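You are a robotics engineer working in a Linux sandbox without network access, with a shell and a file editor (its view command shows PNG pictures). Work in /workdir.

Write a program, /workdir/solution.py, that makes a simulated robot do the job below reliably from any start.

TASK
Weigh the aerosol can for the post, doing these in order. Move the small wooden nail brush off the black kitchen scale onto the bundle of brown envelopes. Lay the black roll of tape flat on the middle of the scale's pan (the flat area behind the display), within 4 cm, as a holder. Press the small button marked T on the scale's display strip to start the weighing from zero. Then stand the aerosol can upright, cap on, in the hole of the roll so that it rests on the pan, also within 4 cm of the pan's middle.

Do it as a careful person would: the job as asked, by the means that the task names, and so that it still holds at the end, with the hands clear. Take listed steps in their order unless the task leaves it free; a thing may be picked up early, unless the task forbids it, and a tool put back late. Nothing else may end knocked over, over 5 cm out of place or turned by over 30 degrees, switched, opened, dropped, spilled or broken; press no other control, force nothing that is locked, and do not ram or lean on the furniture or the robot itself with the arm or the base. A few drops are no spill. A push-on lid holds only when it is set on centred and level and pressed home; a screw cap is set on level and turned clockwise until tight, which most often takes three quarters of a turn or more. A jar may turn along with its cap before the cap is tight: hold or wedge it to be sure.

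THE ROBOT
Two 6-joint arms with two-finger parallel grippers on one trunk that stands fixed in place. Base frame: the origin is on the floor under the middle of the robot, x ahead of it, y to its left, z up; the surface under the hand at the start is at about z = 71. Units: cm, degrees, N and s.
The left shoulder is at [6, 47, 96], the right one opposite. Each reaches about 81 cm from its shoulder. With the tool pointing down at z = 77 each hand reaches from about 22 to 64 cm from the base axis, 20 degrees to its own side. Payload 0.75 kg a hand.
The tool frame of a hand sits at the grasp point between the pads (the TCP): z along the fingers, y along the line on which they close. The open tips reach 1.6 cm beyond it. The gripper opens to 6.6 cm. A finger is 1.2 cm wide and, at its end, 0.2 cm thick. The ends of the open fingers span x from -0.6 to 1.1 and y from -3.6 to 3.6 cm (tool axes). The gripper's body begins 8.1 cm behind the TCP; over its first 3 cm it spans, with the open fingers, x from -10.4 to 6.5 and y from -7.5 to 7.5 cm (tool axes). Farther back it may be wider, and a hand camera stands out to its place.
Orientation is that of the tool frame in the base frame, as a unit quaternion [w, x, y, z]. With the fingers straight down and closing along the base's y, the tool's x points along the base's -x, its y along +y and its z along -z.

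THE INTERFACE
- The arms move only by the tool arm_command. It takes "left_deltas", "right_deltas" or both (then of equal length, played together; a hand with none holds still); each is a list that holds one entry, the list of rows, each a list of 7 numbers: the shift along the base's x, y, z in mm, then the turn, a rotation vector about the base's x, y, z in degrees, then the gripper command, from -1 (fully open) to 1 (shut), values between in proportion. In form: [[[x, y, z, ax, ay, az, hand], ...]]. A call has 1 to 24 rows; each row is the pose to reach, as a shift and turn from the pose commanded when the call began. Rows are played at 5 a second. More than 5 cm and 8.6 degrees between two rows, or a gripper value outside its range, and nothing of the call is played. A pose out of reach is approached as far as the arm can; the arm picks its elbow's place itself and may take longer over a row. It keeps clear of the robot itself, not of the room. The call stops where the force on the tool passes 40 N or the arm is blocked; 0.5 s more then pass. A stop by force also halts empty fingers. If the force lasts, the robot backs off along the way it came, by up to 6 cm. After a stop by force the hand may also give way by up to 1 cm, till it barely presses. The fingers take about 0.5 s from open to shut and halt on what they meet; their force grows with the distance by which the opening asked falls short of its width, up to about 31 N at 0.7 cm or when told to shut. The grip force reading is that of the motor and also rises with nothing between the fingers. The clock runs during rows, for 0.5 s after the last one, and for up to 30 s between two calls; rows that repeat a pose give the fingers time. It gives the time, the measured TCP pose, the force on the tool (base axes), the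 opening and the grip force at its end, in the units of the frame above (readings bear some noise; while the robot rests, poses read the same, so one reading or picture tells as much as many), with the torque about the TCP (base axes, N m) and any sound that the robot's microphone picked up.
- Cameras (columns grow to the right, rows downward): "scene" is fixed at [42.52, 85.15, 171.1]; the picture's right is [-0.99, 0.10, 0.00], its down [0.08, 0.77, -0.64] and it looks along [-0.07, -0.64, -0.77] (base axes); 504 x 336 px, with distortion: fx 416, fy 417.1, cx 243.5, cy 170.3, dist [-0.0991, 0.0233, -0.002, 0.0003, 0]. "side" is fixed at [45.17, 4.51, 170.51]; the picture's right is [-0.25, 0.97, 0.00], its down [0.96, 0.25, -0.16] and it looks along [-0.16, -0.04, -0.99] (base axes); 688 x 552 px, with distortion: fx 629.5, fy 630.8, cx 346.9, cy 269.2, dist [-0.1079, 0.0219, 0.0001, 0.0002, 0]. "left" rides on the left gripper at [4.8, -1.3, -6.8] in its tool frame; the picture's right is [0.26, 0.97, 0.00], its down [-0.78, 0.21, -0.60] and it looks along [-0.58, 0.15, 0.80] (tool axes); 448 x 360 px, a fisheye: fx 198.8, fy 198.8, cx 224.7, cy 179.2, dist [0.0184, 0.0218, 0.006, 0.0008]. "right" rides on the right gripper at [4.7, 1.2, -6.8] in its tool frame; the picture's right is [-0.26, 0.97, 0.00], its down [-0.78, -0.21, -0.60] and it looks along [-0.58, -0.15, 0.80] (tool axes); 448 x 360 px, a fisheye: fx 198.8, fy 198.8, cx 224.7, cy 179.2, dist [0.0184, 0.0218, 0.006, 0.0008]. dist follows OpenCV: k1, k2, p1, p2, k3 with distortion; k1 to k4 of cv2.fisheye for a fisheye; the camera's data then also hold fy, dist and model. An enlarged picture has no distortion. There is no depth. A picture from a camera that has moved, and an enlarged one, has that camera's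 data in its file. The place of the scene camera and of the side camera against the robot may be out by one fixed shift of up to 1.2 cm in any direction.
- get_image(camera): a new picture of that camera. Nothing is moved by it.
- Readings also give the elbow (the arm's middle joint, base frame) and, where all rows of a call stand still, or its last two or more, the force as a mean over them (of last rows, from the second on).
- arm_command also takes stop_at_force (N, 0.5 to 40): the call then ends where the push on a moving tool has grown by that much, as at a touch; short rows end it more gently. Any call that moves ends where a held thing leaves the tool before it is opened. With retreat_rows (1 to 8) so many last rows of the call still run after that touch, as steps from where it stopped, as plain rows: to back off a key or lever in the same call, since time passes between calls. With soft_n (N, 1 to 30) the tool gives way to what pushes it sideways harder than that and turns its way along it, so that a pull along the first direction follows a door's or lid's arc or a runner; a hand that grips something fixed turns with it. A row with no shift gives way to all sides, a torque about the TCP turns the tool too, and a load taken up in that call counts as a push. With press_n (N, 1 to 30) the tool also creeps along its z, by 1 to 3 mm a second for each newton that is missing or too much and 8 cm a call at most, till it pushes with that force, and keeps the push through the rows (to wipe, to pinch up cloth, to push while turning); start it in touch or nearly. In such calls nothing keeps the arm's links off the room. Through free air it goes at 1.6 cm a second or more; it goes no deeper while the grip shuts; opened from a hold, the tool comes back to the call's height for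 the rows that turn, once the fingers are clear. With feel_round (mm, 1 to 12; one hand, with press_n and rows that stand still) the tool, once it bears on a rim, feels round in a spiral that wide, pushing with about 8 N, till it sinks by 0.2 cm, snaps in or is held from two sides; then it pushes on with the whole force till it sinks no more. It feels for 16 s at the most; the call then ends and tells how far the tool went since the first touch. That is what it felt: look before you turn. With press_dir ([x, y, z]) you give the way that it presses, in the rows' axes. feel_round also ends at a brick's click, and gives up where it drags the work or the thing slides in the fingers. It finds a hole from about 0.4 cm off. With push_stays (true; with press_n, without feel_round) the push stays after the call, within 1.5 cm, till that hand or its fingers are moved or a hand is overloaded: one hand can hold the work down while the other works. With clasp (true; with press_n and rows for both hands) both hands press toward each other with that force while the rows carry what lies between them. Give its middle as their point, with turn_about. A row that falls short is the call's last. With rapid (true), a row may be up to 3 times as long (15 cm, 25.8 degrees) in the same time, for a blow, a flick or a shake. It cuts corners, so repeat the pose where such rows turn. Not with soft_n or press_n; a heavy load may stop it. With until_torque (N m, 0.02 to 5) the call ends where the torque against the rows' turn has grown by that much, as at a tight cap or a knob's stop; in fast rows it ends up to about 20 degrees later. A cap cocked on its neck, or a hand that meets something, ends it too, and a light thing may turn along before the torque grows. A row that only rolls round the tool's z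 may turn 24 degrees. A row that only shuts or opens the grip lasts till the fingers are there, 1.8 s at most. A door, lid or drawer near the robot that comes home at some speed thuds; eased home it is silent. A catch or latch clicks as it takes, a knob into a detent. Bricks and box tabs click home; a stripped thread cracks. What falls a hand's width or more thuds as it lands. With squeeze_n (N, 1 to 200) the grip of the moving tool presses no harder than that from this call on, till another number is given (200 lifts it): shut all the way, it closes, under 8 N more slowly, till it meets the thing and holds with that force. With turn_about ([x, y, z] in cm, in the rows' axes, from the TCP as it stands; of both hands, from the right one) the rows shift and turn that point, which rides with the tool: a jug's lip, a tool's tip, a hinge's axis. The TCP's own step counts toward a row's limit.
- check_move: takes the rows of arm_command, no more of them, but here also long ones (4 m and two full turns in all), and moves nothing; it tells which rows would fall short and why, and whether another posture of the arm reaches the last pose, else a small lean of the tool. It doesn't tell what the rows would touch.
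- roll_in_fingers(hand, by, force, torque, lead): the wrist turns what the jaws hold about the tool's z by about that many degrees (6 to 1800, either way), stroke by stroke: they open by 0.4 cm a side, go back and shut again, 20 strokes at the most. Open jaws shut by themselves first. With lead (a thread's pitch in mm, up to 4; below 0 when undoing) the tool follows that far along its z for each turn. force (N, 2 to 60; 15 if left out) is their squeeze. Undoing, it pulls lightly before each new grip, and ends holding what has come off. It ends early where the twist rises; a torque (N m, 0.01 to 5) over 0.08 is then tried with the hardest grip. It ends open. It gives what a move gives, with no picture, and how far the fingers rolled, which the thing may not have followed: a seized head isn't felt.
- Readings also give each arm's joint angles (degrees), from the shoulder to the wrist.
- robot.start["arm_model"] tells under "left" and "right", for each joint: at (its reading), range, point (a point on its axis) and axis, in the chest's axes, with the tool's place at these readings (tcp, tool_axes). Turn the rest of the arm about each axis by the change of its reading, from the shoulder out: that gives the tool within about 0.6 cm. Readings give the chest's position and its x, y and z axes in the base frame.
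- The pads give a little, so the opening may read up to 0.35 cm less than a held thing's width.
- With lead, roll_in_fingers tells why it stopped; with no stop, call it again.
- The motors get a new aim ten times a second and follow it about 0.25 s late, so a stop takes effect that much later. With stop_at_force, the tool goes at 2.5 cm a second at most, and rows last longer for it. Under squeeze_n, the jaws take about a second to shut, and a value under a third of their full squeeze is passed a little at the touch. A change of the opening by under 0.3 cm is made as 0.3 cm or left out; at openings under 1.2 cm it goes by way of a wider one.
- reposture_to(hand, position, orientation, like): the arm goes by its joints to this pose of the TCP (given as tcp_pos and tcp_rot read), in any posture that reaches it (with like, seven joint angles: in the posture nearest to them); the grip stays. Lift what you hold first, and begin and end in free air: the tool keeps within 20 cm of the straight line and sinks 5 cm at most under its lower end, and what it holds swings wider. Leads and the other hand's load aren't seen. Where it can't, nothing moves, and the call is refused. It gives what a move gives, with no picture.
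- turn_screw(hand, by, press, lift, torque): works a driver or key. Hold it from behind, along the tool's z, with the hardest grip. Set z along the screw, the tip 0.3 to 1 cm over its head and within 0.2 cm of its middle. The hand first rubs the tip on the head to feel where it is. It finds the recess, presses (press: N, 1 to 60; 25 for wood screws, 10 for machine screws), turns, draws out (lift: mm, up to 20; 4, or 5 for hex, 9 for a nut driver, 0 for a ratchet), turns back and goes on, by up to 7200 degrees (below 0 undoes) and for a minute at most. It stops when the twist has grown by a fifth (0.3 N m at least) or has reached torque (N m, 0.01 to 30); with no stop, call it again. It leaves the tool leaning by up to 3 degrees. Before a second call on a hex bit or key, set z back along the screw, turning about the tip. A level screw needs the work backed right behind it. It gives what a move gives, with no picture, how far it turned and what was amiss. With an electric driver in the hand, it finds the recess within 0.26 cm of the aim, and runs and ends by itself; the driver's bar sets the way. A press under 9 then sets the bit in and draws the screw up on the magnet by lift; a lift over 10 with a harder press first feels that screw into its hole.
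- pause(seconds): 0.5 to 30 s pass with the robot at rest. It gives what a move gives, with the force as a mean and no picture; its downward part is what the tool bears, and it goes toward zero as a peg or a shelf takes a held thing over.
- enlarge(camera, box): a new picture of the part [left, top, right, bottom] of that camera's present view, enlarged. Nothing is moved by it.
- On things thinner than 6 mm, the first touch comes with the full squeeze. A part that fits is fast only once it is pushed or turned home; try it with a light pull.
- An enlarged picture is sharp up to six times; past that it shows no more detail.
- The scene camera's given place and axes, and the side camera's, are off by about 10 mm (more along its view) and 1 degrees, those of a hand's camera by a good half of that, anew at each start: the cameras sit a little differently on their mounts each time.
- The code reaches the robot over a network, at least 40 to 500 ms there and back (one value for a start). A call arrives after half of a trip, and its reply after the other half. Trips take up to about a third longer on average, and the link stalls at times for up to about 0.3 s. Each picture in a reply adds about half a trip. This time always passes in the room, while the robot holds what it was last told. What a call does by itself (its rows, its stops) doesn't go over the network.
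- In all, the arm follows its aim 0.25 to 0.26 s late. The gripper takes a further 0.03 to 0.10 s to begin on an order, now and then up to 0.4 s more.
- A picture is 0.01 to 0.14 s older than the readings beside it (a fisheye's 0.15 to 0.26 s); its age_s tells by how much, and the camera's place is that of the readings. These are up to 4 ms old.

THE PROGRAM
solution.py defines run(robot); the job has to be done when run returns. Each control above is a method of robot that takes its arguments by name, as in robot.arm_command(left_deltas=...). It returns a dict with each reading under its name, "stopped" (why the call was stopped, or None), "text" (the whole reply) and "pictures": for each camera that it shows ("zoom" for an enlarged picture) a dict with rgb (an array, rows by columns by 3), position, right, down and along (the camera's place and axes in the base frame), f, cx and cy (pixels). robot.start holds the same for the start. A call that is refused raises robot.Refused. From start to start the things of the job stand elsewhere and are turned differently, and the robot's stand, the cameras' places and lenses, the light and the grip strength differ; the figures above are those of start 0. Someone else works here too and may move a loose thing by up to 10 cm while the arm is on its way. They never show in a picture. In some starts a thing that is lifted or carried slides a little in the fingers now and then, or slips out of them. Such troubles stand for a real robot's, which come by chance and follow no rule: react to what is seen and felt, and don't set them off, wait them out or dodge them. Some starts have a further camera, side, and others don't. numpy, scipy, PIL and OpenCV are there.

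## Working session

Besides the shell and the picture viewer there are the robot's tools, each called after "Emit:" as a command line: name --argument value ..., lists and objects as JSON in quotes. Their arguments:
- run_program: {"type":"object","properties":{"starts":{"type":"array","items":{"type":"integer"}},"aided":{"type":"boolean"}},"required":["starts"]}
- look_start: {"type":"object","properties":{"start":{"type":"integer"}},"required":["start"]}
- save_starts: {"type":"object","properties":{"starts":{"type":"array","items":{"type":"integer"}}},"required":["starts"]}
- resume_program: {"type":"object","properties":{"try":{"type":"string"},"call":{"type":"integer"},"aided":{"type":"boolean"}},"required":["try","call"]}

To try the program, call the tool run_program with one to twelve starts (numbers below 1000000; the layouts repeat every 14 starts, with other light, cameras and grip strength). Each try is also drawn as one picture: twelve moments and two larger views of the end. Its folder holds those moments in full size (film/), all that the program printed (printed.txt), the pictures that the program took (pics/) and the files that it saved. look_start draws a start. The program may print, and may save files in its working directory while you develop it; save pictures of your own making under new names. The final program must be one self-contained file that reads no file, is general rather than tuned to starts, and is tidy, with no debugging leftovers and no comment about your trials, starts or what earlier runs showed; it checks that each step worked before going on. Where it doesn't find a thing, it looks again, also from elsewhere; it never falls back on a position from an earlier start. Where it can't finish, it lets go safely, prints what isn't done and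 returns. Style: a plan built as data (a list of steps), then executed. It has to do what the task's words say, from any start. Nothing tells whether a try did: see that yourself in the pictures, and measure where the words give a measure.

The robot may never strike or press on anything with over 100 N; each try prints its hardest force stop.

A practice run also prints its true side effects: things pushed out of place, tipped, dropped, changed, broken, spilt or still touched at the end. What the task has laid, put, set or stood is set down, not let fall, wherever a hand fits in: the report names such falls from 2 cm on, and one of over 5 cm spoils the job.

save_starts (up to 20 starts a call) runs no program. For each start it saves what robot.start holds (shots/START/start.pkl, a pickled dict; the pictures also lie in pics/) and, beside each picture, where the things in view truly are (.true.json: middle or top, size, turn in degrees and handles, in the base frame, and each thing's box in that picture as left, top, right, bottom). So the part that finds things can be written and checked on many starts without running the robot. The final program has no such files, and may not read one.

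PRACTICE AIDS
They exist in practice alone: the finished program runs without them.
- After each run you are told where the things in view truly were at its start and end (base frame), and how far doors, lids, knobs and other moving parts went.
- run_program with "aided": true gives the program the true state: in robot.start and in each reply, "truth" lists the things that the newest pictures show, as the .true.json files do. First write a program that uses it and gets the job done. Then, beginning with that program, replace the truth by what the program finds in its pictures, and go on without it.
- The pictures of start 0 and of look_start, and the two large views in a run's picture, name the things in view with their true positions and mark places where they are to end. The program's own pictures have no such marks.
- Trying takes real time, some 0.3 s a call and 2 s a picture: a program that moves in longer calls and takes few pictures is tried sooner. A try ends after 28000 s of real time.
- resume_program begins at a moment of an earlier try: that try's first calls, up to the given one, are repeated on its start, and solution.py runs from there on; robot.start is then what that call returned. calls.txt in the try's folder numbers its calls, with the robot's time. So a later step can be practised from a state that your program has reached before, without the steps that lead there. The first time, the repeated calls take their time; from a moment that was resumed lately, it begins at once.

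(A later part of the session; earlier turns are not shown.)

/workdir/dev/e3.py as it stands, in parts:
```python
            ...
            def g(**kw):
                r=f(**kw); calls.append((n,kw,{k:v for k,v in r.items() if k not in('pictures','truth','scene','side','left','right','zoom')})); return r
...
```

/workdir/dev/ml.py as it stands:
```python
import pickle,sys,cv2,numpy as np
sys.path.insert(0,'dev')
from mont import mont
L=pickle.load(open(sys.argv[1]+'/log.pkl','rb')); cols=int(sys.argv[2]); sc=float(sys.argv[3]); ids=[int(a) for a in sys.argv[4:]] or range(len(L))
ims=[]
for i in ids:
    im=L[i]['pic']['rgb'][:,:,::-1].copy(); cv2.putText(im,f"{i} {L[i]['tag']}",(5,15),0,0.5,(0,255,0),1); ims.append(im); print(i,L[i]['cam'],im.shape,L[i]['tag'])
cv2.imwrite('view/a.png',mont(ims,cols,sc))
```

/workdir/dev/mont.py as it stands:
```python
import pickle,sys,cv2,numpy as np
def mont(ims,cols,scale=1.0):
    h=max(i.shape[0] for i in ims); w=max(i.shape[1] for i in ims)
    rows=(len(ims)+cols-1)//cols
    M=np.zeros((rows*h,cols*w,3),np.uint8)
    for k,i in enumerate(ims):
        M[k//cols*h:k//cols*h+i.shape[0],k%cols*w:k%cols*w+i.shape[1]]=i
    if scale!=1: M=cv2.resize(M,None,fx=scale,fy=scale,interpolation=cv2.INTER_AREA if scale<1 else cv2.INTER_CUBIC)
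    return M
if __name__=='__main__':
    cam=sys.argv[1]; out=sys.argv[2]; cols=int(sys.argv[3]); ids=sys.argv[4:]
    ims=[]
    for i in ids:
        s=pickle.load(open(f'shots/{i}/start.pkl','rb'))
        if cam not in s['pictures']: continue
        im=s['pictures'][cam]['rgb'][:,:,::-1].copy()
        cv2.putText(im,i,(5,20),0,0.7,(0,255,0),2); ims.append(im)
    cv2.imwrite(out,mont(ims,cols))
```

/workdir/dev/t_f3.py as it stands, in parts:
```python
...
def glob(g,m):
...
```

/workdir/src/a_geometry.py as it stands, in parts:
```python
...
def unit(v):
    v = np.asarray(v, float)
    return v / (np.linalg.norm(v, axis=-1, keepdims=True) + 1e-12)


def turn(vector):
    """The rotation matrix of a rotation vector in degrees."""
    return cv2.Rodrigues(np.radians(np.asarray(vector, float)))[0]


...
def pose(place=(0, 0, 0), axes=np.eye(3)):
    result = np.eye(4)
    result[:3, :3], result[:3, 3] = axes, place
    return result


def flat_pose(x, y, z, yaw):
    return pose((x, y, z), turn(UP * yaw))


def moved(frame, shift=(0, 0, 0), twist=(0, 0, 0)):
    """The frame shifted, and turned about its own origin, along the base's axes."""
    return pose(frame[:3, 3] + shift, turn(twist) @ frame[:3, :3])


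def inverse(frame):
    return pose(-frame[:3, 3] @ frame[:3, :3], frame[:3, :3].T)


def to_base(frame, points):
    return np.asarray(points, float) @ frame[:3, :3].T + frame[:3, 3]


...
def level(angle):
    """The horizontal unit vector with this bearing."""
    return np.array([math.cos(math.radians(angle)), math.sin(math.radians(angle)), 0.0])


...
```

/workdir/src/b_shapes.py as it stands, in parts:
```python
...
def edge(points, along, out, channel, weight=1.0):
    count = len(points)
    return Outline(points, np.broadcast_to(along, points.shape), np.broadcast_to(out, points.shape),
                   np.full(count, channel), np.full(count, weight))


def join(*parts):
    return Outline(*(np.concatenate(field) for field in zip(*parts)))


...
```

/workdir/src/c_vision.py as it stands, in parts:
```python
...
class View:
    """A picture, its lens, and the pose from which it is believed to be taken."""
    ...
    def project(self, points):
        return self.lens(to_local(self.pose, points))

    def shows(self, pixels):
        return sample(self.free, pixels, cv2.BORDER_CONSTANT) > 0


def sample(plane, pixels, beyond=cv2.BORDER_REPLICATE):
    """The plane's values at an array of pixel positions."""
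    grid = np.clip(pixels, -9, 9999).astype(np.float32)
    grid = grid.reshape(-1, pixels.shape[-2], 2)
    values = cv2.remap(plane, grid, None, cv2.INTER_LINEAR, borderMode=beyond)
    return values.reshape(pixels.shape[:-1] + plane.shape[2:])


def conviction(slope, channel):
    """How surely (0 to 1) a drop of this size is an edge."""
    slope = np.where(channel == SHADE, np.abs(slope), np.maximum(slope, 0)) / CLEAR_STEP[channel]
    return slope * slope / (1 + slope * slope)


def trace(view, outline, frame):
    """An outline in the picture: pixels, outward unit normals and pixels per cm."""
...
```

```bash
cd /workdir; python3 dev/t_fr.py | cut -c1-210; python3 - <<'E'
import pickle
L=pickle.load(open('runs/003_start2/log.pkl','rb'))
print([(i,e['cam'][0],e['tag']) for i,e in enumerate(L)])
E
```

```text
3 arm tcp [33.91 -3.61 85.71] fk [ 0. -0. -0.] e [ 0.2  0.6 -0.3] dq [ 0.6  0.9 -1.  -1.3 -0.7  1.4] tau [-0.  -0.5 -5.   0.1 -3.4  0. ] Fz 3.4 
4 arm tcp [34.27 -3.82 85.72] fk [ 0.1 -0.   0. ] e [0.2 0.3 0.3] dq [ 0.3  0.  -0.6 -1.5 -0.2  1.6] tau [-0.5 -1.6 -2.3 -0.1 -0.8 -0. ] Fz -3.0 
5 arm tcp [34.63 -3.58 86.18] fk [-0.1  0.  -0.1] e [ 0.3  0.3 -0.1] dq [ 0.4  0.7 -1.  -1.5  0.1  1.5] tau [ 0.  -2.1 -6.2  0.1 -3.1  0. ] Fz -1.5 
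6 arm tcp [ 34.74 -15.18  91.59] fk [0.  0.  0.1] e [-0.   0.1  0.8] dq [ 0.3 -0.9 -0.2 -0.5  0.4  1. ] tau [-0.6 -0.1  5.2 -0.   3.7 -0. ] Fz -3.0 
7 arm tcp [ 34.56 -15.52  91.07] fk [ 0.  0. -0.] e [0.2 0.2 0.5] dq [ 0.1 -0.5 -0.1 -0.5 -0.4  0.9] tau [-0.3  0.1  4.6  0.1  2.6 -0. ] Fz -0.4 
8 arm tcp [ 34.5  -15.59  90.79] fk [-0.1 -0.  -0. ] e [-0.   0.2  0.5] dq [ 0.3 -0.6 -0.1 -0.3 -0.2  0.7] tau [ 0.   0.3  4.1  0.2  2.2 -0. ] Fz 0.3 
9 arm tcp [33.98 -2.34 95.02] fk [ 0. -0. -0.] e [-0.2  0.2  0. ] dq [ 0.4  0.4 -0.8 -0.4  0.7  0.4] tau [ 0.3 -2.6 -6.6  0.1 -3.9  0. ] Fz -5.4 
10 arm tcp [33.52 -2.16 95.03] fk [-0. -0.  0.] e [-0.1  0.2  0.2] dq [ 0.4  0.3 -0.9 -0.5  0.7  0.7] tau [ 0.3 -2.7 -6.  -0.  -3.3  0. ] Fz -5.7 
11 arm tcp [35.39 -3.22 94.94] fk [-0.  0.  0.] e [ 0.1  0.2 -0.1] dq [ 0.1  0.5 -0.8 -0.4  0.3  0.3] tau [-0.2 -0.6 -3.7  0.  -2.9  0. ] Fz -0.1 
12 arm tcp [35.61 -3.6  84.02] fk [-0.  0.  0.] e [-0.1  0.1 -0.6] dq [ 0.4  0.9 -0.4 -0.7  0.2  0.9] tau [ 0.7  3.4  3.   0.2  0.7 -0. ] Fz 6.3 
13 arm tcp [35.67 -3.5  82.67] fk [-0.  0. -0.] e [-0.   0.1 -0.5] dq [ 0.3  0.9 -0.7 -0.8  0.3  0.9] tau [ 0.7  2.3  1.   0.2 -0.3 -0. ] Fz 5.3 
14 arm tcp [35.09 -3.52 81.78] fk [-0.  0.  0.] e [-0.1  0.1 -0.5] dq [ 0.4  0.8 -0.4 -0.7  0.2  0.9] tau [ 0.2  2.7  2.3  0.1  0.4 -0. ] Fz 5.1 
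33 arm tcp [ 33.91 -13.45  82.5 ] fk [-0.  0. -0.] e [ 0.2 -0.1 -0.8] dq [ 0.   1.4 -0.6 -0.7  0.1  0.8] tau [-0.3  2.4  2.4  0.   0.4  0.1] Fz 5.4 
34 arm tcp [ 34.03 -13.92  77.02] fk [-0.  0.  0.] e [ 0.1 -0.2 -0.8] dq [-0.1  1.4 -0.6 -0.7  0.1  0.5] tau [-0.5  2.6  2.6 -0.3  0.5 -0. ] Fz 5.1 
35 arm tcp [ 33.9  -14.33  72.76] fk [-0. -0. -0.] e [ 0.3  0.2 -3.6] dq [ 0.1  5.5 -1.8 -0.8 -3.5  0.8] tau [-0.1 -1.   0.9  0.   1.2  0. ] Fz -5.3 stopped in row 10 (right hand): the force on the tool change
36 arm tcp [ 33.78 -14.46  72.77] fk [-0.1 -0.  -0. ] e [ 0.4  0.3 -3.6] dq [ 0.1  5.5 -1.8 -0.8 -4.1  0.9] tau [-0.  -1.3  0.7 -0.   1.1 -0. ] Fz -5.9 
37 arm tcp [ 33.97 -14.25  72.76] fk [ 0.  -0.1 -0. ] e [ 0.2  0.1 -4.6] dq [ 0.1  6.9 -2.  -0.7 -4.5  0.8] tau [-0.3  1.3 -0.8 -0.  -1.2  0. ] Fz 6.1 
38 arm tcp [ 33.96 -14.29  72.48] fk [ 0. -0. -0.] e [ 0.2  0.2 -5.3] dq [ 0.2  8.  -2.3 -0.8 -5.3  0.8] tau [ 0.3  5.6 -2.   0.1 -3.1 -0. ] Fz 21.1 
39 arm tcp [ 33.7  -14.6   72.48] fk [ 0.  0. -0.] e [ 0.5  0.5 -3.3] dq [ 0.2  5.2 -1.8 -0.7 -4.1  0.7] tau [-0.  -0.6  4.5  0.   3.3  0. ] Fz -10.2 
40 arm tcp [ 33.66 -14.62  74.27] fk [ 0. -0. -0.] e [ 0.5  0.5 -3.1] dq [ 0.1  4.7 -1.3 -0.7 -4.3  0.7] tau [-0.1 -1.6  2.7  0.   2.5  0. ] Fz -9.8 
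41 arm tcp [ 33.55 -14.77  77.91] fk [-0.  -0.1 -0. ] e [ 0.6  0.6 -2.7] dq [ 0.2  3.8 -0.6 -0.6 -4.9  0.6] tau [-0.1 -4.1 -2.6 -0.   0.1 -0. ] Fz -9.7 
42 arm tcp [ 33.72 -14.71  72.62] fk [-0. -0. -0.] e [ 0.5  0.6 -6.4] dq [ 0.3  9.7 -2.6 -0.8 -7.9  0.9] tau [-0.1 -3.  -2.5 -0.  -0.4 -0. ] Fz -5.7 stopped in row 16 (right hand): the force on the tool change
43 arm tcp [ 33.62 -14.77  77.03] fk [ 0.  -0.  -0.1] e [ 0.6  0.6 -5.8] dq [ 0.2  7.9 -0.5 -0.7 -8.9  0.9] tau [-0.1 -3.3 -0.9 -0.1  0.9 -0. ] Fz -9.7 
44 arm tcp [ 33.84 -14.54  77.06] fk [-0. -0. -0.] e [  0.3   0.4 -13.9] dq [  0.3  18.3  -0.   -0.7 -18.9   0.8] tau [-0.   0.5  0.9  0.1  0.7  0.1] Fz -0.5 stopped in row 4 (right hand): the force on the tool
45 arm tcp [ 33.54 -14.94  83.83] fk [0. 0. 0.] e [  0.6   0.8 -12.6] dq [  0.3  13.2   5.9  -0.6 -21.7   0.7] tau [ 0.2 -3.6 -2.4  0.1  0.2  0. ] Fz -9.1 
46 arm tcp [38.55 -5.21 82.37] fk [-0.  0. -0.] e [  0.5   0.5 -14.1] dq [  0.2  12.9   4.8  -0.7 -18.5   0.5] tau [-0.3 -2.6 -6.5 -0.  -3.9  0.1] Fz -0.1 
47 arm tcp [38.41 -5.43 77.92] fk [-0. -0. -0.] e [  0.5   0.5 -14.1] dq [  0.1  15.1   0.5  -0.7 -16.4   0.5] tau [ 1.  -0.4 -4.   0.3 -3.  -0.1] Fz 4.3 
48 arm tcp [38.45 -5.41 76.43] fk [-0.   0.   0.1] e [  0.4   0.4 -14.1] dq [  0.1  15.6  -0.5  -0.6 -16.    0.4] tau [ 0.1  1.  -1.7 -0.  -2.1 -0. ] Fz 5.7 
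49 arm tcp [38.56 -5.28 75.81] fk [-0.  0.  0.] e [  0.3   0.1 -14.3] dq [  0.   15.9  -0.8  -0.5 -15.5   0.3] tau [ 0.1  3.4  2.6 -0.   0.5 -0. ] Fz 5.4 
52 arm tcp [38.54 -5.33 74.43] fk [ 0.  -0.1 -0. ] e [  0.3   0.2 -12.9] dq [  0.1  15.1  -2.3  -0.5 -13.2   0.3] tau [ 0.1  3.6  1.7  0.1 -0.3  0. ] Fz 7.4 
55 arm tcp [38.05 -5.96 75.71] fk [ 0. -0. -0.] e [  0.8   0.8 -10.2] dq [  0.   11.5  -1.   -0.5 -13.2   0.3] tau [ 0.  -1.8  2.7 -0.   3.1 -0. ] Fz -9.5 
57 arm tcp [ 30.8  -24.   102.07] fk [-0. -0.  0.] e [ -0.   -0.2 -12.2] dq [  0.1   3.6  20.9  -0.7 -25.8   1.1] tau [-0.2  0.1  4.5  0.   3.2  0. ] Fz 1.7 
58 rep tcp [ 37.97 -17.98 101.89] fk [ 0. -0.  0.] e [ 0.  -0.   0.1] dq [ 0.2 -0.   0.1  1.2 -0.5 -1. ] tau [ 0.5  3.3  3.6 -0.1  1.3  0. ] Fz 8.8 
59 arm tcp [ 36.57  -4.77 101.2 ] fk [-0.  0. -0.] e [0.2 0.4 0.9] dq [-0.1 -0.3 -1.2 -0.8  0.6  0.6] tau [ 0.4  0.8 -3.4 -0.  -0.5  0. ] Fz -0.8 
61 arm tcp [ 37.22  -4.61 101.27] fk [-0.  0. -0.] e [0.4 0.2 0.9] dq [-0.3 -0.2 -1.2 -0.5  0.6  0.6] tau [-0.9  0.5 -3.6  0.1 -0.6 -0. ] Fz -1.2 
62 arm tcp [ 36.91  -4.08 100.64] fk [-0.   0.  -0.1] e [-0.   0.2  0.4] dq [ 0.1 -0.2 -0.3  0.  -0.1 -0.1] tau [ 0.4  2.8  2.  -0.   0.7  0. ] Fz 6.2 
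63 arm tcp [41.56  3.7  94.85] fk [-0.  -0.  -0.1] e [0.3 0.2 0.9] dq [-0.1 -0.3 -0.8 -0.3  0.1  0.2] tau [-0.4  2.6 -2.1 -0.   0.3 -0.1] Fz 3.8 
65 arm tcp [39.51  4.68 95.51] fk [ 0. -0. -0.] e [-0.1 -0.1  2.8] dq [ 0.  -2.9  0.5 -0.1  0.  -0.1] tau [ 0.4 -5.   0.5  0.  -0.3  0. ] Fz -9.0 
66 arm tcp [38.56  3.36 95.87] fk [-0. -0. -0.] e [-0.2 -0.1  3. ] dq [ 0.2 -3.1  0.4  0.8 -0.3 -0.8] tau [-0.3 -3.7  1.7  0.1 -0.5  0. ] Fz -5.3 
67 arm tcp [38.9  -3.51 94.55] fk [ 0.  0. -0.] e [ 0.1 -0.2  2.2] dq [-0.3 -2.3  0.5 -0.7 -1.1  0.7] tau [-0.5 -4.1  1.3  0.1 -1.  -0. ] Fz -6.9 
69 arm tcp [39.48 -3.97 94.85] fk [-0. -0. -0.] e [ 0.  -0.1  2.2] dq [-0.2 -2.4  0.3 -0.4 -0.3  0.5] tau [-0.8 -4.4  0.6  0.1 -0.8 -0. ] Fz -8.7 
70 arm tcp [39.31 -4.94 94.57] fk [ 0. -0. -0.] e [0.  0.  2.1] dq [-0.1 -2.2  0.2 -0.3 -0.6  0.4] tau [-0.  -4.3  1.  -0.1 -1.1 -0. ] Fz -7.5 
71 arm tcp [42.69 -1.29 90.18] fk [-0.   0.  -0.1] e [0.2 0.3 0.7] dq [ 0.2 -0.2 -0.7  0.7 -0.1 -0.7] tau [ 0.1  2.8 -1.7  0.1  0.7  0.1] Fz 5.7 
73 arm tcp [41.79  0.07 90.17] fk [-0.  0. -0.] e [0.  0.4 0.7] dq [ 0.3 -0.2 -0.6  0.5 -0.1 -0.7] tau [ 0.3  1.9 -2.4 -0.   0.5  0.1] Fz 3.9 
74 arm tcp [41.7   0.52 89.62] fk [ 0. -0. -0.] e [0.1 0.5 0.8] dq [ 0.3 -0.3 -0.8  0.5 -0.2 -0.6] tau [ 0.7  2.5 -1.8 -0.2  0.5  0. ] Fz 5.7 
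0 [0.12 0.25] 0.15966564747354692 -0.13859303120781974 0.5665483465229096
1 [ 0.06 -0.03] 0.9665169227872489 -1.8856428544190575 1.125911240080299
2 [ 0.07 -0.48] 0.26695854132352553 -1.2805177912441545 0.3277590698061134
3 [-0.23 -0.45] 0.39129200722072555 -1.461252516695807 0.17597393179103898
4 [0.  0.2] 0.37773625251669757 -0.6543353931898579 0.8742023538920868
5 [0.33 0.59] 0.43967752776423913 -0.17013442666979128 1.5506803448684117
['t: 50.3', "right joints allow a turn about the tool's z of: [160.0, -180.0]", "stopped in row 10 (right hand): the force on the tool changed by as much as was asked; the commanded pose now lies on the row's l
['t: 70.1', "right joints allow a turn about the tool's z of: [160.0, -180.0]"]
[(0, 's', 'full'), (1, 's', 'kitchen scale'), (2, 's', 'bundle of envelopes'), (3, 's', 'duct tape'), (4, 's', 'air freshener can'), (5, 's', 'full'), (6, 's', 'kitchen scale'), (7, 's', 'bundle of envelopes'), (8, 's', 'duct tape'), (9, 's', 'air freshener can'), (10, 'l', 'left0'), (11, 'l', 'left1'), (12, 'l', 'left2'), (13, 'l', 'left3'), (14, 'l', 'fing open'), (15, 'l', 'half'), (16, 'l', 'fing half'), (17, 'l', 'shut'), (18, 'l', 'fing shut'), (19, 'l', 'left4'), (20, 'l', 'left5'), (21, 'l', 'left6'), (22, 'l', 'left7'), (23, 'l', 'left8'), (24, 'l', 'left9'), (25, 'l', 'left10'), (26, 'l', 'left11'), (27, 'l', 'left12'), (28, 'l', 'left13'), (29, 'l', 'left14'), (30, 'l', 'left15'), (31, 'r', 'right0'), (32, 'r', 'right1'), (33, 'r', 'right2'), (34, 'r', 'right3'), (35, 'r', 'fing open'), (36, 'r', 'half'), (37, 'r', 'fing half'), (38, 'r', 'shut'), (39, 'r', 'fing shut'), (40, 'r', 'right4'), (41, 'r', 'right5'), (42, 'r', 'right6'), (43, 'r', 'right7'), (44, 'r', 'right8'), (45, 'r', 'right9'), (46, 'r', 'right10'), (47, 'r', 'right11'), (48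, 'r', 'right12'), (49, 'r', 'right13'), (50, 'r', 'right14'), (51, 'r', 'right15')]
```

```bash
cd /workdir; python3 dev/ml.py runs/003_start2 3 1.0 13 15 17 34 36 39; cat dev/e1.py; tail -30 runs/002_start0/printed.txt | cut -c1-250
```

```text
13 left (360, 448, 3) left3
15 left (360, 448, 3) half
17 left (360, 448, 3) shut
34 right (360, 448, 3) right3
36 right (360, 448, 3) half
39 right (448, 448, 3) fing shut
def run(robot):
    b=Bot(robot); T={t['name']:t for t in robot.start['truth']} if isinstance(robot.start['truth'],list) else robot.start['truth']
    print(robot.start['truth'])
    t0=time.time()
    r=b.delta('left',[0,20,0]); print(r['text']); print(r.keys(), r['pictures'].keys(), time.time()-t0)
    r=b.delta('right',[-5,-25,5]); print(r['text'])
    side=robot.start['pictures']['side']
    for n,w in (('kitchen scale',90),('duct tape',57),('air freshener can',60),('nail brush',57)):
        u,v=project(side,T[n]['centre']); r=b.pic('side',[u-w,v-w*.8,u+w,v+w*.8],n)
    print(r['text']); print(r.keys(),{k:(v if k!='rgb' else v.shape) for k,v in r['pictures']['zoom'].items()})
    sc=robot.start['pictures']['scene']
    for n,w in (('air freshener can',55),('nail brush',42)):
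        u,v=project(sc,T[n]['centre']); r=b.pic('scene',[u-w,v-w*.8,u+w,v+w*.8],n)
    b.goto('right',[40,-8,90],toolR(0,90)); b.show('right')
    r=b.pic('right'); print(r['text']); print(r.keys())
    r=b.pic('right',[100,60,340,250]); print({k:(v if k!='rgb' else v.shape) for k,v in r['pictures']['zoom'].items()})
    b.delta('right',[0,0,0],grip=1,hold=3); b.show('right'); b.pic('right'); b.pic('right',[170,80,270,170])
    for d in ([.2,0,0],[.2,0,0],[.2,0,0],[.2,0,0],[-.2,0,0],[-.2,0,0],[-.2,0,0],[-.2,0,0],[-.2,0,0],[0,.2,0],[0,.2,0],[0,.2,0],[0,-.2,0],[0,-.2,0],[0,-.2,0],[0,-.2,0],[0,0,.2],[0,0,.2],[0,0,.2],[0,0,.2],[0,0,.2],[0,0,-.2],[0,0,-.2],[0,0,-.2],[0,0,-.2],[0,0,-.2],[0,0,-3],[0,0,3],[3,0,0],[-3,0,0],[0,3,0],[0,-3,0]):
        b.delta('right',d); b.show('right',d)
    r=b.up(robot.pause(seconds=2)); b.show('right'); print(r['text'])
    print(robot.check_move(right_deltas=[[[300,0,0,0,0,0,1]]])['text'])
    print(time.time()-t0)
    b.save()
[0, 0, -3] t 49.8 [39.41, -8.41, 87.13] [0.005, 0.003, 1.0, -0.002] F [3.6, 4.3, 6.8] J [49.3, 36.3, 0.0, 72.3, -0.6, 71.3, 49.9] op 0.0 23.2 None
[0, 0, 3] t 51.0 [39.05, -8.85, 87.99] [-0.009, 0.003, 1.0, -0.018] F [-4.3, -5.9, -7.5] J [49.4, 36.3, 0.0, 70.6, -0.6, 75.4, 49.9] op 0.0 22.9 None
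[3, 0, 0] t 52.2 [42.23, -8.53, 89.71] [0.002, 0.002, 1.0, -0.006] F [-16.8, -18.1, -3.5] J [47.0, 39.2, 0.0, 62.0, -0.6, 79.2, 47.3] op 0.0 23.0 None
[-3, 0, 0] t 53.5 [39.56, -8.64, 88.26] [-0.008, 0.003, 1.0, -0.017] F [17.2, 17.8, -1.0] J [49.1, 37.0, 0.0, 68.7, -0.6, 76.3, 49.6] op 0.0 23.2 None
[0, 3, 0] t 54.7 [39.43, -5.88, 89.8] [0.002, 0.004, 1.0, -0.006] F [-16.0, -19.1, -3.4] J [51.1, 39.5, 0.0, 61.2, -0.6, 79.8, 51.6] op 0.0 22.7 None
[0, -3, 0] t 56.0 [39.12, -8.44, 88.3] [-0.008, 0.003, 1.0, -0.017] F [14.8, 21.5, -0.5] J [49.6, 36.7, 0.0, 69.2, -0.6, 76.2, 50.0] op 0.0 22.8 None
 t 58.8 [39.12, -8.5, 88.33] [-0.008, 0.003, 1.0, -0.017] F [13.7, 17.5, -1.2] J [49.5, 36.6, 0.0, 69.4, -0.6, 76.1, 50.0] op 0.0 23.1 None
t: 58.8
left_tcp_pos: [27.55, 28.35, 106.09]
left_tcp_rot: [-0.005, 0.0, 1.0, 0.002]
left_contact_force: [2.5, -1.3, -0.1]
left_mean force: [2.19, -1.87, -0.08]
left_torque: [0.06, 0.02, 0.04]
left_opening: 6.6
left_finger_force: 0.0
left_joint angles: [40.7, -13.6, 0.0, 104.6, 0.3, 89.7, 40.6]
left_elbow: [5.01, 47.81, 126.59]
right_tcp_pos: [39.12, -8.5, 88.33]
right_tcp_rot: [-0.008, 0.003, 1.0, -0.017]
right_contact_force: [13.7, 17.5, -1.2]
right_mean force: [14.52, 18.14, -0.86]
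right_torque: [-0.18, 0.21, -0.02]
right_opening: 0.0
right_finger_force: 23.1
right_joint angles: [49.5, 36.6, 0.0, 69.4, -0.6, 76.1, 50.0]
right_elbow: [20.69, -29.79, 116.49]
chest position: [0.01, 0.01, 95.99]
chest axes: [[1.0, 0.0, 0.0], [0.0, 1.0, 0.0], [0.0, 0.0, 1.0]]
right hand would fall short: row 1 (row 1: the arm is stretched; short by 18.8 cm and 0.0 degrees; no clear posture reaches the last pose from here)
44.849076986312866
```

View /workdir/view/a.png

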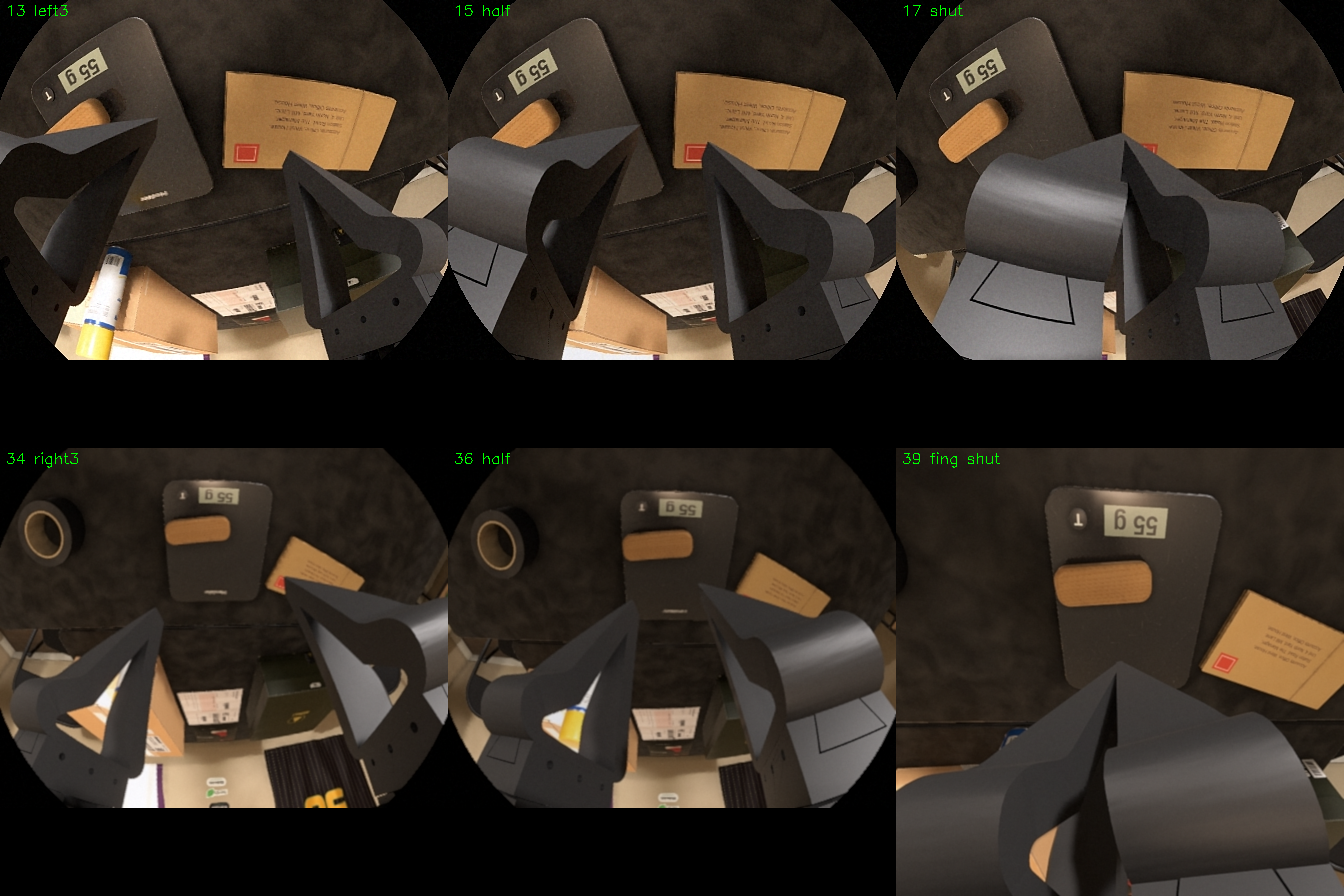

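```bash
cd /workdir; cat > src/d_arm.py <<'E'
# ---------------------------------------------------------------- the shape of an arm
# Joints: waist, shoulder, elbow, forearm roll, wrist pitch, wrist roll.

UPPER_ARM, CRANK, FOREARM, HAND_LENGTH = 30.58, 11.24, 30.0, 19.97
JOINT_RANGE = np.array([[-175, -104, 2, -175, -105, -175], [175, 70, 178, 175, 126, 175]])
STRETCH = 59.7          # the farthest that the wrist goes from the shoulder
WIDE = 6.6              # the gripper's full opening
PALM_BALLS = np.array([     # x, y, z and radius in the tool's frame
    (0, -5.2, -10.6, 3.0), (0, 5.2, -10.6, 3.0), (0, 0, -12, 4.4), (0, 0, -18, 4.2),
    (4.8, 0, -8.6, 2.6), (-8.4, 0, -10.6, 3.2), (-5.2, 0, -12.6, 3.0)])


def spin(axis, angles):
    return Rotation.from_euler(axis, np.reshape(angles, (-1, 1)), degrees=True).as_matrix()


def attitude(heading, pitch):
    """Tool axes that point along a bearing and this far below the level, and close level."""
    return turn(UP * heading) @ turn((0, 90 + pitch, 0))


def finger_balls(opening):
    return np.array([(0, side * (opening / 2 + out), z, radius) for side in (-1, 1)
                     for out, z, radius in ((0.4, 0.8, 0.9), (0.9, -1.4, 1.6), (2.0, -5.0, 2.5))])


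class Arm(namedtuple("Arm", "shoulder offsets tip", defaults=(0, np.eye(4)))):
    """Kinematics for many postures at once.  offsets and tip: what the joint readings miss."""

    def links(self, joints):
        """The tool's poses, the elbows and the wrists."""
        q = (np.reshape(joints, (-1, 6)) + self.offsets).T
        waist = spin("z", q[0])
        forearm = waist @ spin("y", q[1] + q[2])
        elbow = self.shoulder + UPPER_ARM * (waist @ spin("y", q[1] + CRANK))[:, :, 2]
        wrist = elbow + FOREARM * forearm[:, :, 2]
        tools = np.tile(np.eye(4), (len(wrist), 1, 1))
        tools[:, :3, :3] = forearm @ Rotation.from_euler("ZYZ", q[3:].T, degrees=True).as_matrix()
        tools[:, :3, 3] = wrist + HAND_LENGTH * tools[:, :3, 2]
        return tools @ self.tip, elbow, wrist

    def tool(self, joints):
        return self.links(joints)[0][0]

    def solve(self, tools, bend):
        """Postures for tool poses, or as near as the arm reaches.  bend: the wrist pitch's sign."""
        tools = np.reshape(tools, (-1, 4, 4)) @ inverse(self.tip)
        x, y, z = (tools[:, :3, 3] - HAND_LENGTH * tools[:, :3, 2] - self.shoulder).T
        span = np.clip(np.sqrt(x * x + y * y + z * z), 5, STRETCH)
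        waist, slant = np.degrees([np.arctan2(y, x), np.arctan2(np.hypot(x, y), z)])
        upper, fore = (np.degrees(np.arccos((a * a + span * span - b * b) / (2 * a * span)))
                       for a, b in ((UPPER_ARM, FOREARM), (FOREARM, UPPER_ARM)))
        rest = (spin("z", waist) @ spin("y", slant + fore)).transpose(0, 2, 1) @ tools[:, :3, :3]
        wrist = np.degrees([np.arctan2(bend * rest[:, 1, 2], bend * rest[:, 0, 2]),
                            bend * np.arccos(np.clip(rest[:, 2, 2], -1, 1)),
                            np.arctan2(bend * rest[:, 2, 1], -bend * rest[:, 2, 0])])
        return np.column_stack([waist, slant - upper - CRANK, upper + fore + CRANK, *wrist]) - self.offsets

    def strain(self, joints):
        """How awkward postures are: stretched, near a joint's stop or with a straight wrist."""
        span = np.linalg.norm(self.links(joints)[2] - self.shoulder, axis=1)
        room = np.minimum(joints - JOINT_RANGE[0], JOINT_RANGE[1] - joints).min(1)
        pitch = np.abs(joints[:, 4])
        return (excess(span - 51, 4) + excess(25 - pitch, 8) + excess(15 - room, 8)
                + (joints[:, 3] / 90) ** 2 + (joints[:, 5] / 150) ** 2
                + 100 * ((span > STRETCH - 0.2) | (room < 2) | (pitch < 9)))

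    def hull(self, joints, balls):
        """Centres (postures x balls x 3) and radii of balls on the tool and along the forearm."""
        tools, elbow, wrist = self.links(joints)
        on_tool = balls[:, :3] @ tools[:, :3, :3].transpose(0, 2, 1) + tools[:, None, :3, 3]
        on_arm = wrist[:, None] + (elbow - wrist)[:, None] * np.linspace(0.1, 1, 5)[:, None]
        return np.concatenate([on_tool, on_arm], 1), np.r_[balls[:, 3], np.full(5, 4.2)]


def excess(amount, scale):
    return (np.maximum(amount, 0) / scale) ** 2


# ---------------------------------------------------------------- a hand's own fingers in its camera

def finger_outline(opening):
    """The edges of both fingers near their tips, in the tool's frame."""
    back = np.linspace(0.1, 3.5, 12)[:, None]
    parts = []
    for side in (-1, 1):
        lines = [((0.52, 0.11, 1.6), (0.2, 0.433, -1), (1, 0, 0))]
        if opening > WIDE - 0.6:
            lines += [((-0.5, -0.19, 1.6), (-0.353, 0.095, -1), (-1, 0, 0)),
                      ((-0.4, -0.19, 1.6), (0.24, 0, 0), (0, 0, 1))]
        for start, along, out in lines:
            points = np.add(start, (0, 0.547 * opening, 0)) + back * along
            parts.append(edge(points * (1, side, 1), unit(along) * (1, side, 1), out, SHADE))
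    return join(*parts)


def mount_shift(views, openings):
    """How far a hand's camera sits from its given place.  The views' poses are in the tool's frame."""
    best = np.zeros(3)
    for step, count, blur in ((0.1, 15, 1.5), (0.025, 6, 0.5)):
        axis = step * np.arange(-count, count + 1)
        shifts = best + np.stack(np.meshgrid(axis, axis, axis), -1).reshape(-1, 3)
        score = -0.5 * (shifts ** 2).sum(1)
        for view, opening in zip(views, openings):
            outline = finger_outline(opening)
            normals = trace(view, outline, np.eye(4))[1]
            plane = cv2.GaussianBlur(view.planes[SHADE], (0, 0), blur)
            pixels = view.project(outline.points - shifts[:, None])
            score += conviction(sample(plane, pixels - normals) - sample(plane, pixels + normals), SHADE).sum(1)
        best = shifts[score.argmax()]
    return best


def mask_fingers(view, tool, opening):
    """Strike the hand's own fingers from what its picture shows."""
    sections = [(1.7, 0.7, -0.25, 0.3), (-1.6, 1.3, -0.1, 1.7), (-1.9, 1.6, -0.1, 3.6), (-3, 2.0, -0.1, 5.0),
                (-5, 2.3, -0.1, 5.6), (-7.5, 2.3, -0.1, 6.0)]       # z, half width, inner and outer face
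    for side in (-1, 1):
        rings = [[(x, side * (0.547 * opening + y), z) for x in (-1.4 * half, half) for y in (inner, outer)]
                 for z, half, inner, outer in sections]
        for front, back in zip(rings, rings[1:]):
            corners = np.clip(view.project(to_base(tool, front + back)), -2000, 2000)
            cv2.fillConvexPoly(view.free, cv2.convexHull(corners.round().astype(np.int32)), 0)
    view.free = cv2.erode(view.free, np.ones((5, 5), np.uint8))


E
cat > dev/lib.py <<'E'
import sys,pickle,time,json,glob,os
exec(''.join(open(f).read() for f in sorted(glob.glob('/workdir/src/*.py'))))
sys.path.insert(0,'/workdir/dev')
from mont import mont
np.set_printoptions(precision=2,suppress=True,linewidth=200)
NAMES={'scale':'kitchen scale','bundle':'bundle of envelopes','brush':'nail brush','tape':'duct tape','can':'air freshener can'}
def truth_poses(T):
    if isinstance(T,list): T={t['name']:t for t in T}
    return {k:flat_pose(*T[n]['centre'][:2],T[n]['foot_top_z'][0],T[n]['yaw']) for k,n in NAMES.items() if n in T}
def rtool(st,h):
    q=st[h+'_tcp_rot']; return pose(st[h+'_tcp_pos'],Rotation.from_quat(list(q[1:])+list(q[:1])).as_matrix())
def rq(st,h): return np.array(st[h+'_joint angles'])[[0,1,3,4,5,6]]*((-1,1,1,-1,1,-1) if h=='left' else 1)
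def bright(rgb): return (255*(np.asarray(rgb,float)[:,:,::-1]/255.)**0.7).astype(np.uint8).copy()
E
cat > dev/t_a.py <<'E'
exec(open('dev/lib.py').read())
ims=[]
for s in (2,3,4,6,13):
    L=pickle.load(open(f'runs/003_start{s}/log.pkl','rb'))
    for h in HANDS:
        arm=Arm(np.array([6,47 if h=='left' else -47,96.])); g=[];o=[]; err=[]
        for e in L:
            if e['cam']!=h: continue
            q=rq(e['state'],h); T=rtool(e['state'],h); err.append(np.r_[arm.tool(q)[:3,3]-T[:3,3],np.abs(arm.solve(T,np.sign(q[4]))[0]-q).max()])
            if e['tag'].startswith('fing'):
                v=View(e['pic']); v.pose=inverse(T)@v.given; g.append(v); o.append(e['state'][h+'_opening'])
        t=time.time(); sh=mount_shift(g,o); print(s,h,sh,g[0].pose[:3,3],round(time.time()-t,2),np.abs(err).max(0))
        if s in (2,13):
          for e in L:
            if e['cam']==h and e['tag'] in ('half','shut',h+'3'):
                v=View(e['pic']); T=rtool(e['state'],h); v.pose=T@moved(inverse(T)@v.given,sh); mask_fingers(v,T,e['state'][h+'_opening'])
                im=bright(v.rgb); im[v.free==0,2]=np.minimum(im[v.free==0,2].astype(int)+70,255); ims.append(im)
cv2.imwrite('view/a.png',mont(ims[3:],3))
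E
python3 dev/t_a.py
```

```text
2 left [-0.53  0.28 -0.47] [ 4.76 -1.36 -6.89] 0.29 [ 0.05  0.05  0.07 14.6 ]
2 right [ 0.05 -0.33 -1.23] [ 4.4   1.62 -5.5 ] 0.19 [ 0.05  0.04  0.06 16.5 ]
3 left [ 0.45 -0.58  0.55] [ 4.82 -1.22 -6.89] 0.24 [0.04 0.05 0.09 0.21]
3 right [-0.68  0.58  0.05] [ 4.7   1.11 -6.78] 0.17 [0.05 0.04 0.08 9.  ]
4 left [ 0.12 -0.18  0.  ] [ 4.71 -1.21 -6.93] 0.16 [0.05 0.03 0.06 0.56]
4 right [-0.95  0.23  0.23] [ 4.92  1.15 -6.75] 0.17 [0.05 0.06 0.07 0.26]
6 left [ 0.1  -0.03 -0.5 ] [ 4.7  -1.18 -6.9 ] 0.17 [ 0.06  0.06  0.06 18.91]
6 right [-0.88 -0.08  0.08] [ 4.91  1.14 -6.56] 0.17 [ 0.06  0.06  0.07 18.3 ]
13 left [-0.33  0.18  0.  ] [ 4.73 -1.29 -6.86] 0.18 [0.05 0.05 0.06 7.1 ]
13 right [-0.73 -0.08 -0.15] [ 4.87  1.3  -6.77] 0.18 [ 0.05  0.05  0.07 15.  ]
```

View /workdir/view/a.png

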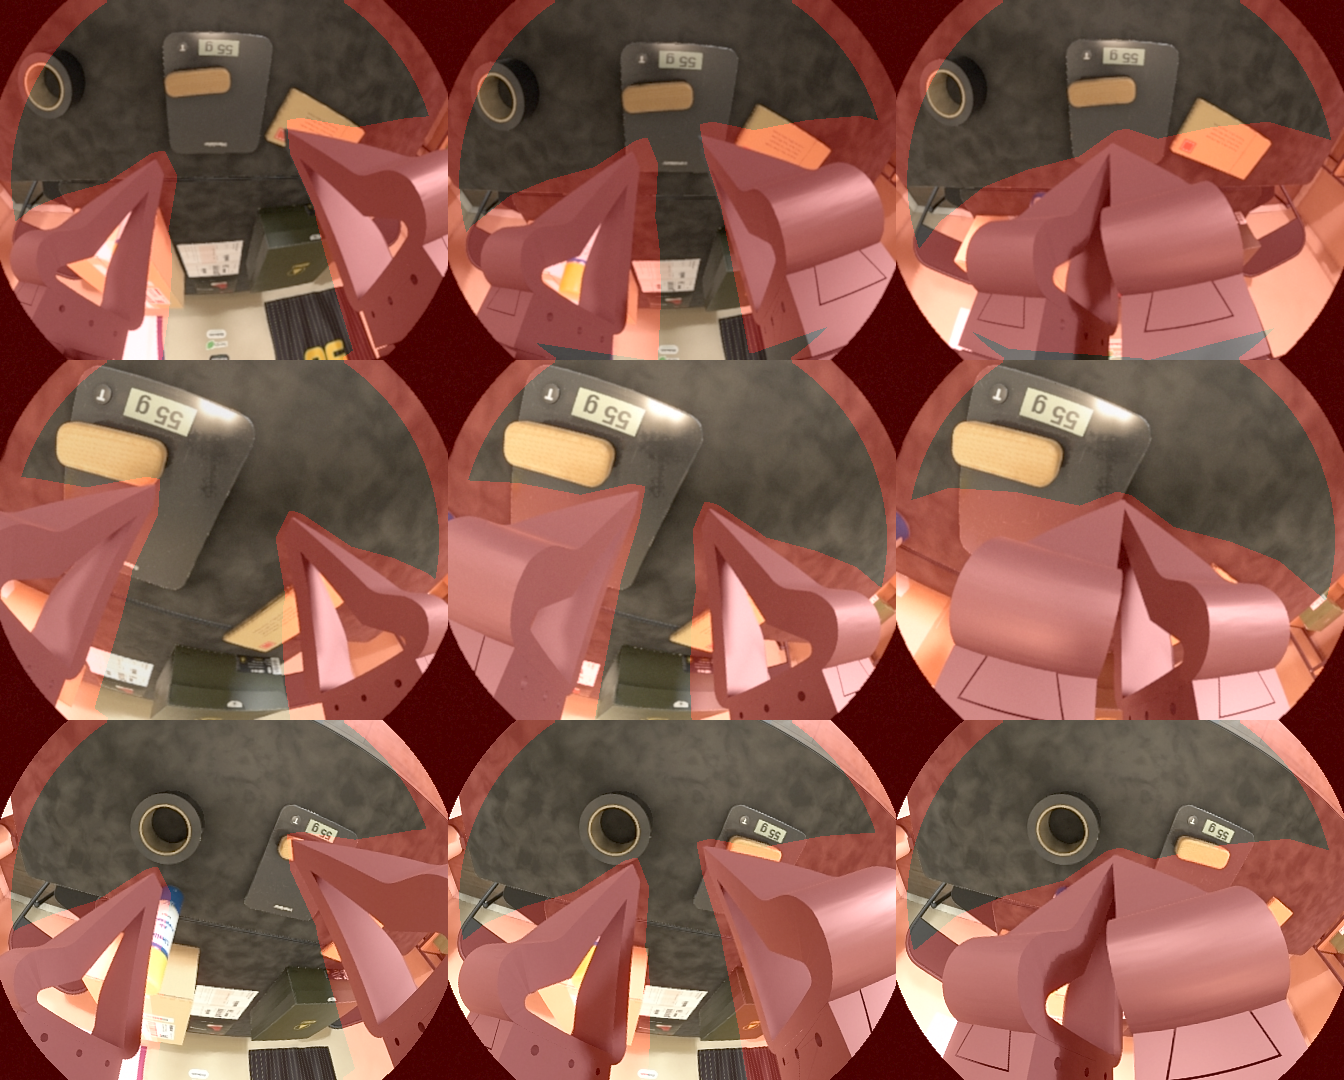

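```bash
cd /workdir; python3 - <<'E'
s=open('src/d_arm.py').read()
a=s.index('    sections = ['); b=s.index('        for front, back')
s=s[:a]+'''    sections = [(1.65, -0.5, 0.55, -0.2, 0.15), (-2.3, -1.85, 1.3, 0.15, 1.8), (-2.6, -1.9, 1.35, 0.2, 2.7),
                (-3.6, -2.2, 1.5, 0.3, 3.6), (-5, -2.6, 1.8, 0.4, 3.9), (-9, -2.6, 2.2, 0.4, 4.5)]
    for side in (-1, 1):
        rings = [[(x, side * (0.547 * opening + y), z) for x in (far, near) for y in (inner, outer)]
                 for z, far, near, inner, outer in sections]
'''+s[b:]
open('src/d_arm.py','w').write(s)
E
python3 dev/t_a.py >/dev/null; python3 -c "
import cv2; a=cv2.imread('view/a.png'); cv2.imwrite('view/a.png',a[360:])"
```

```text
(no output)
```

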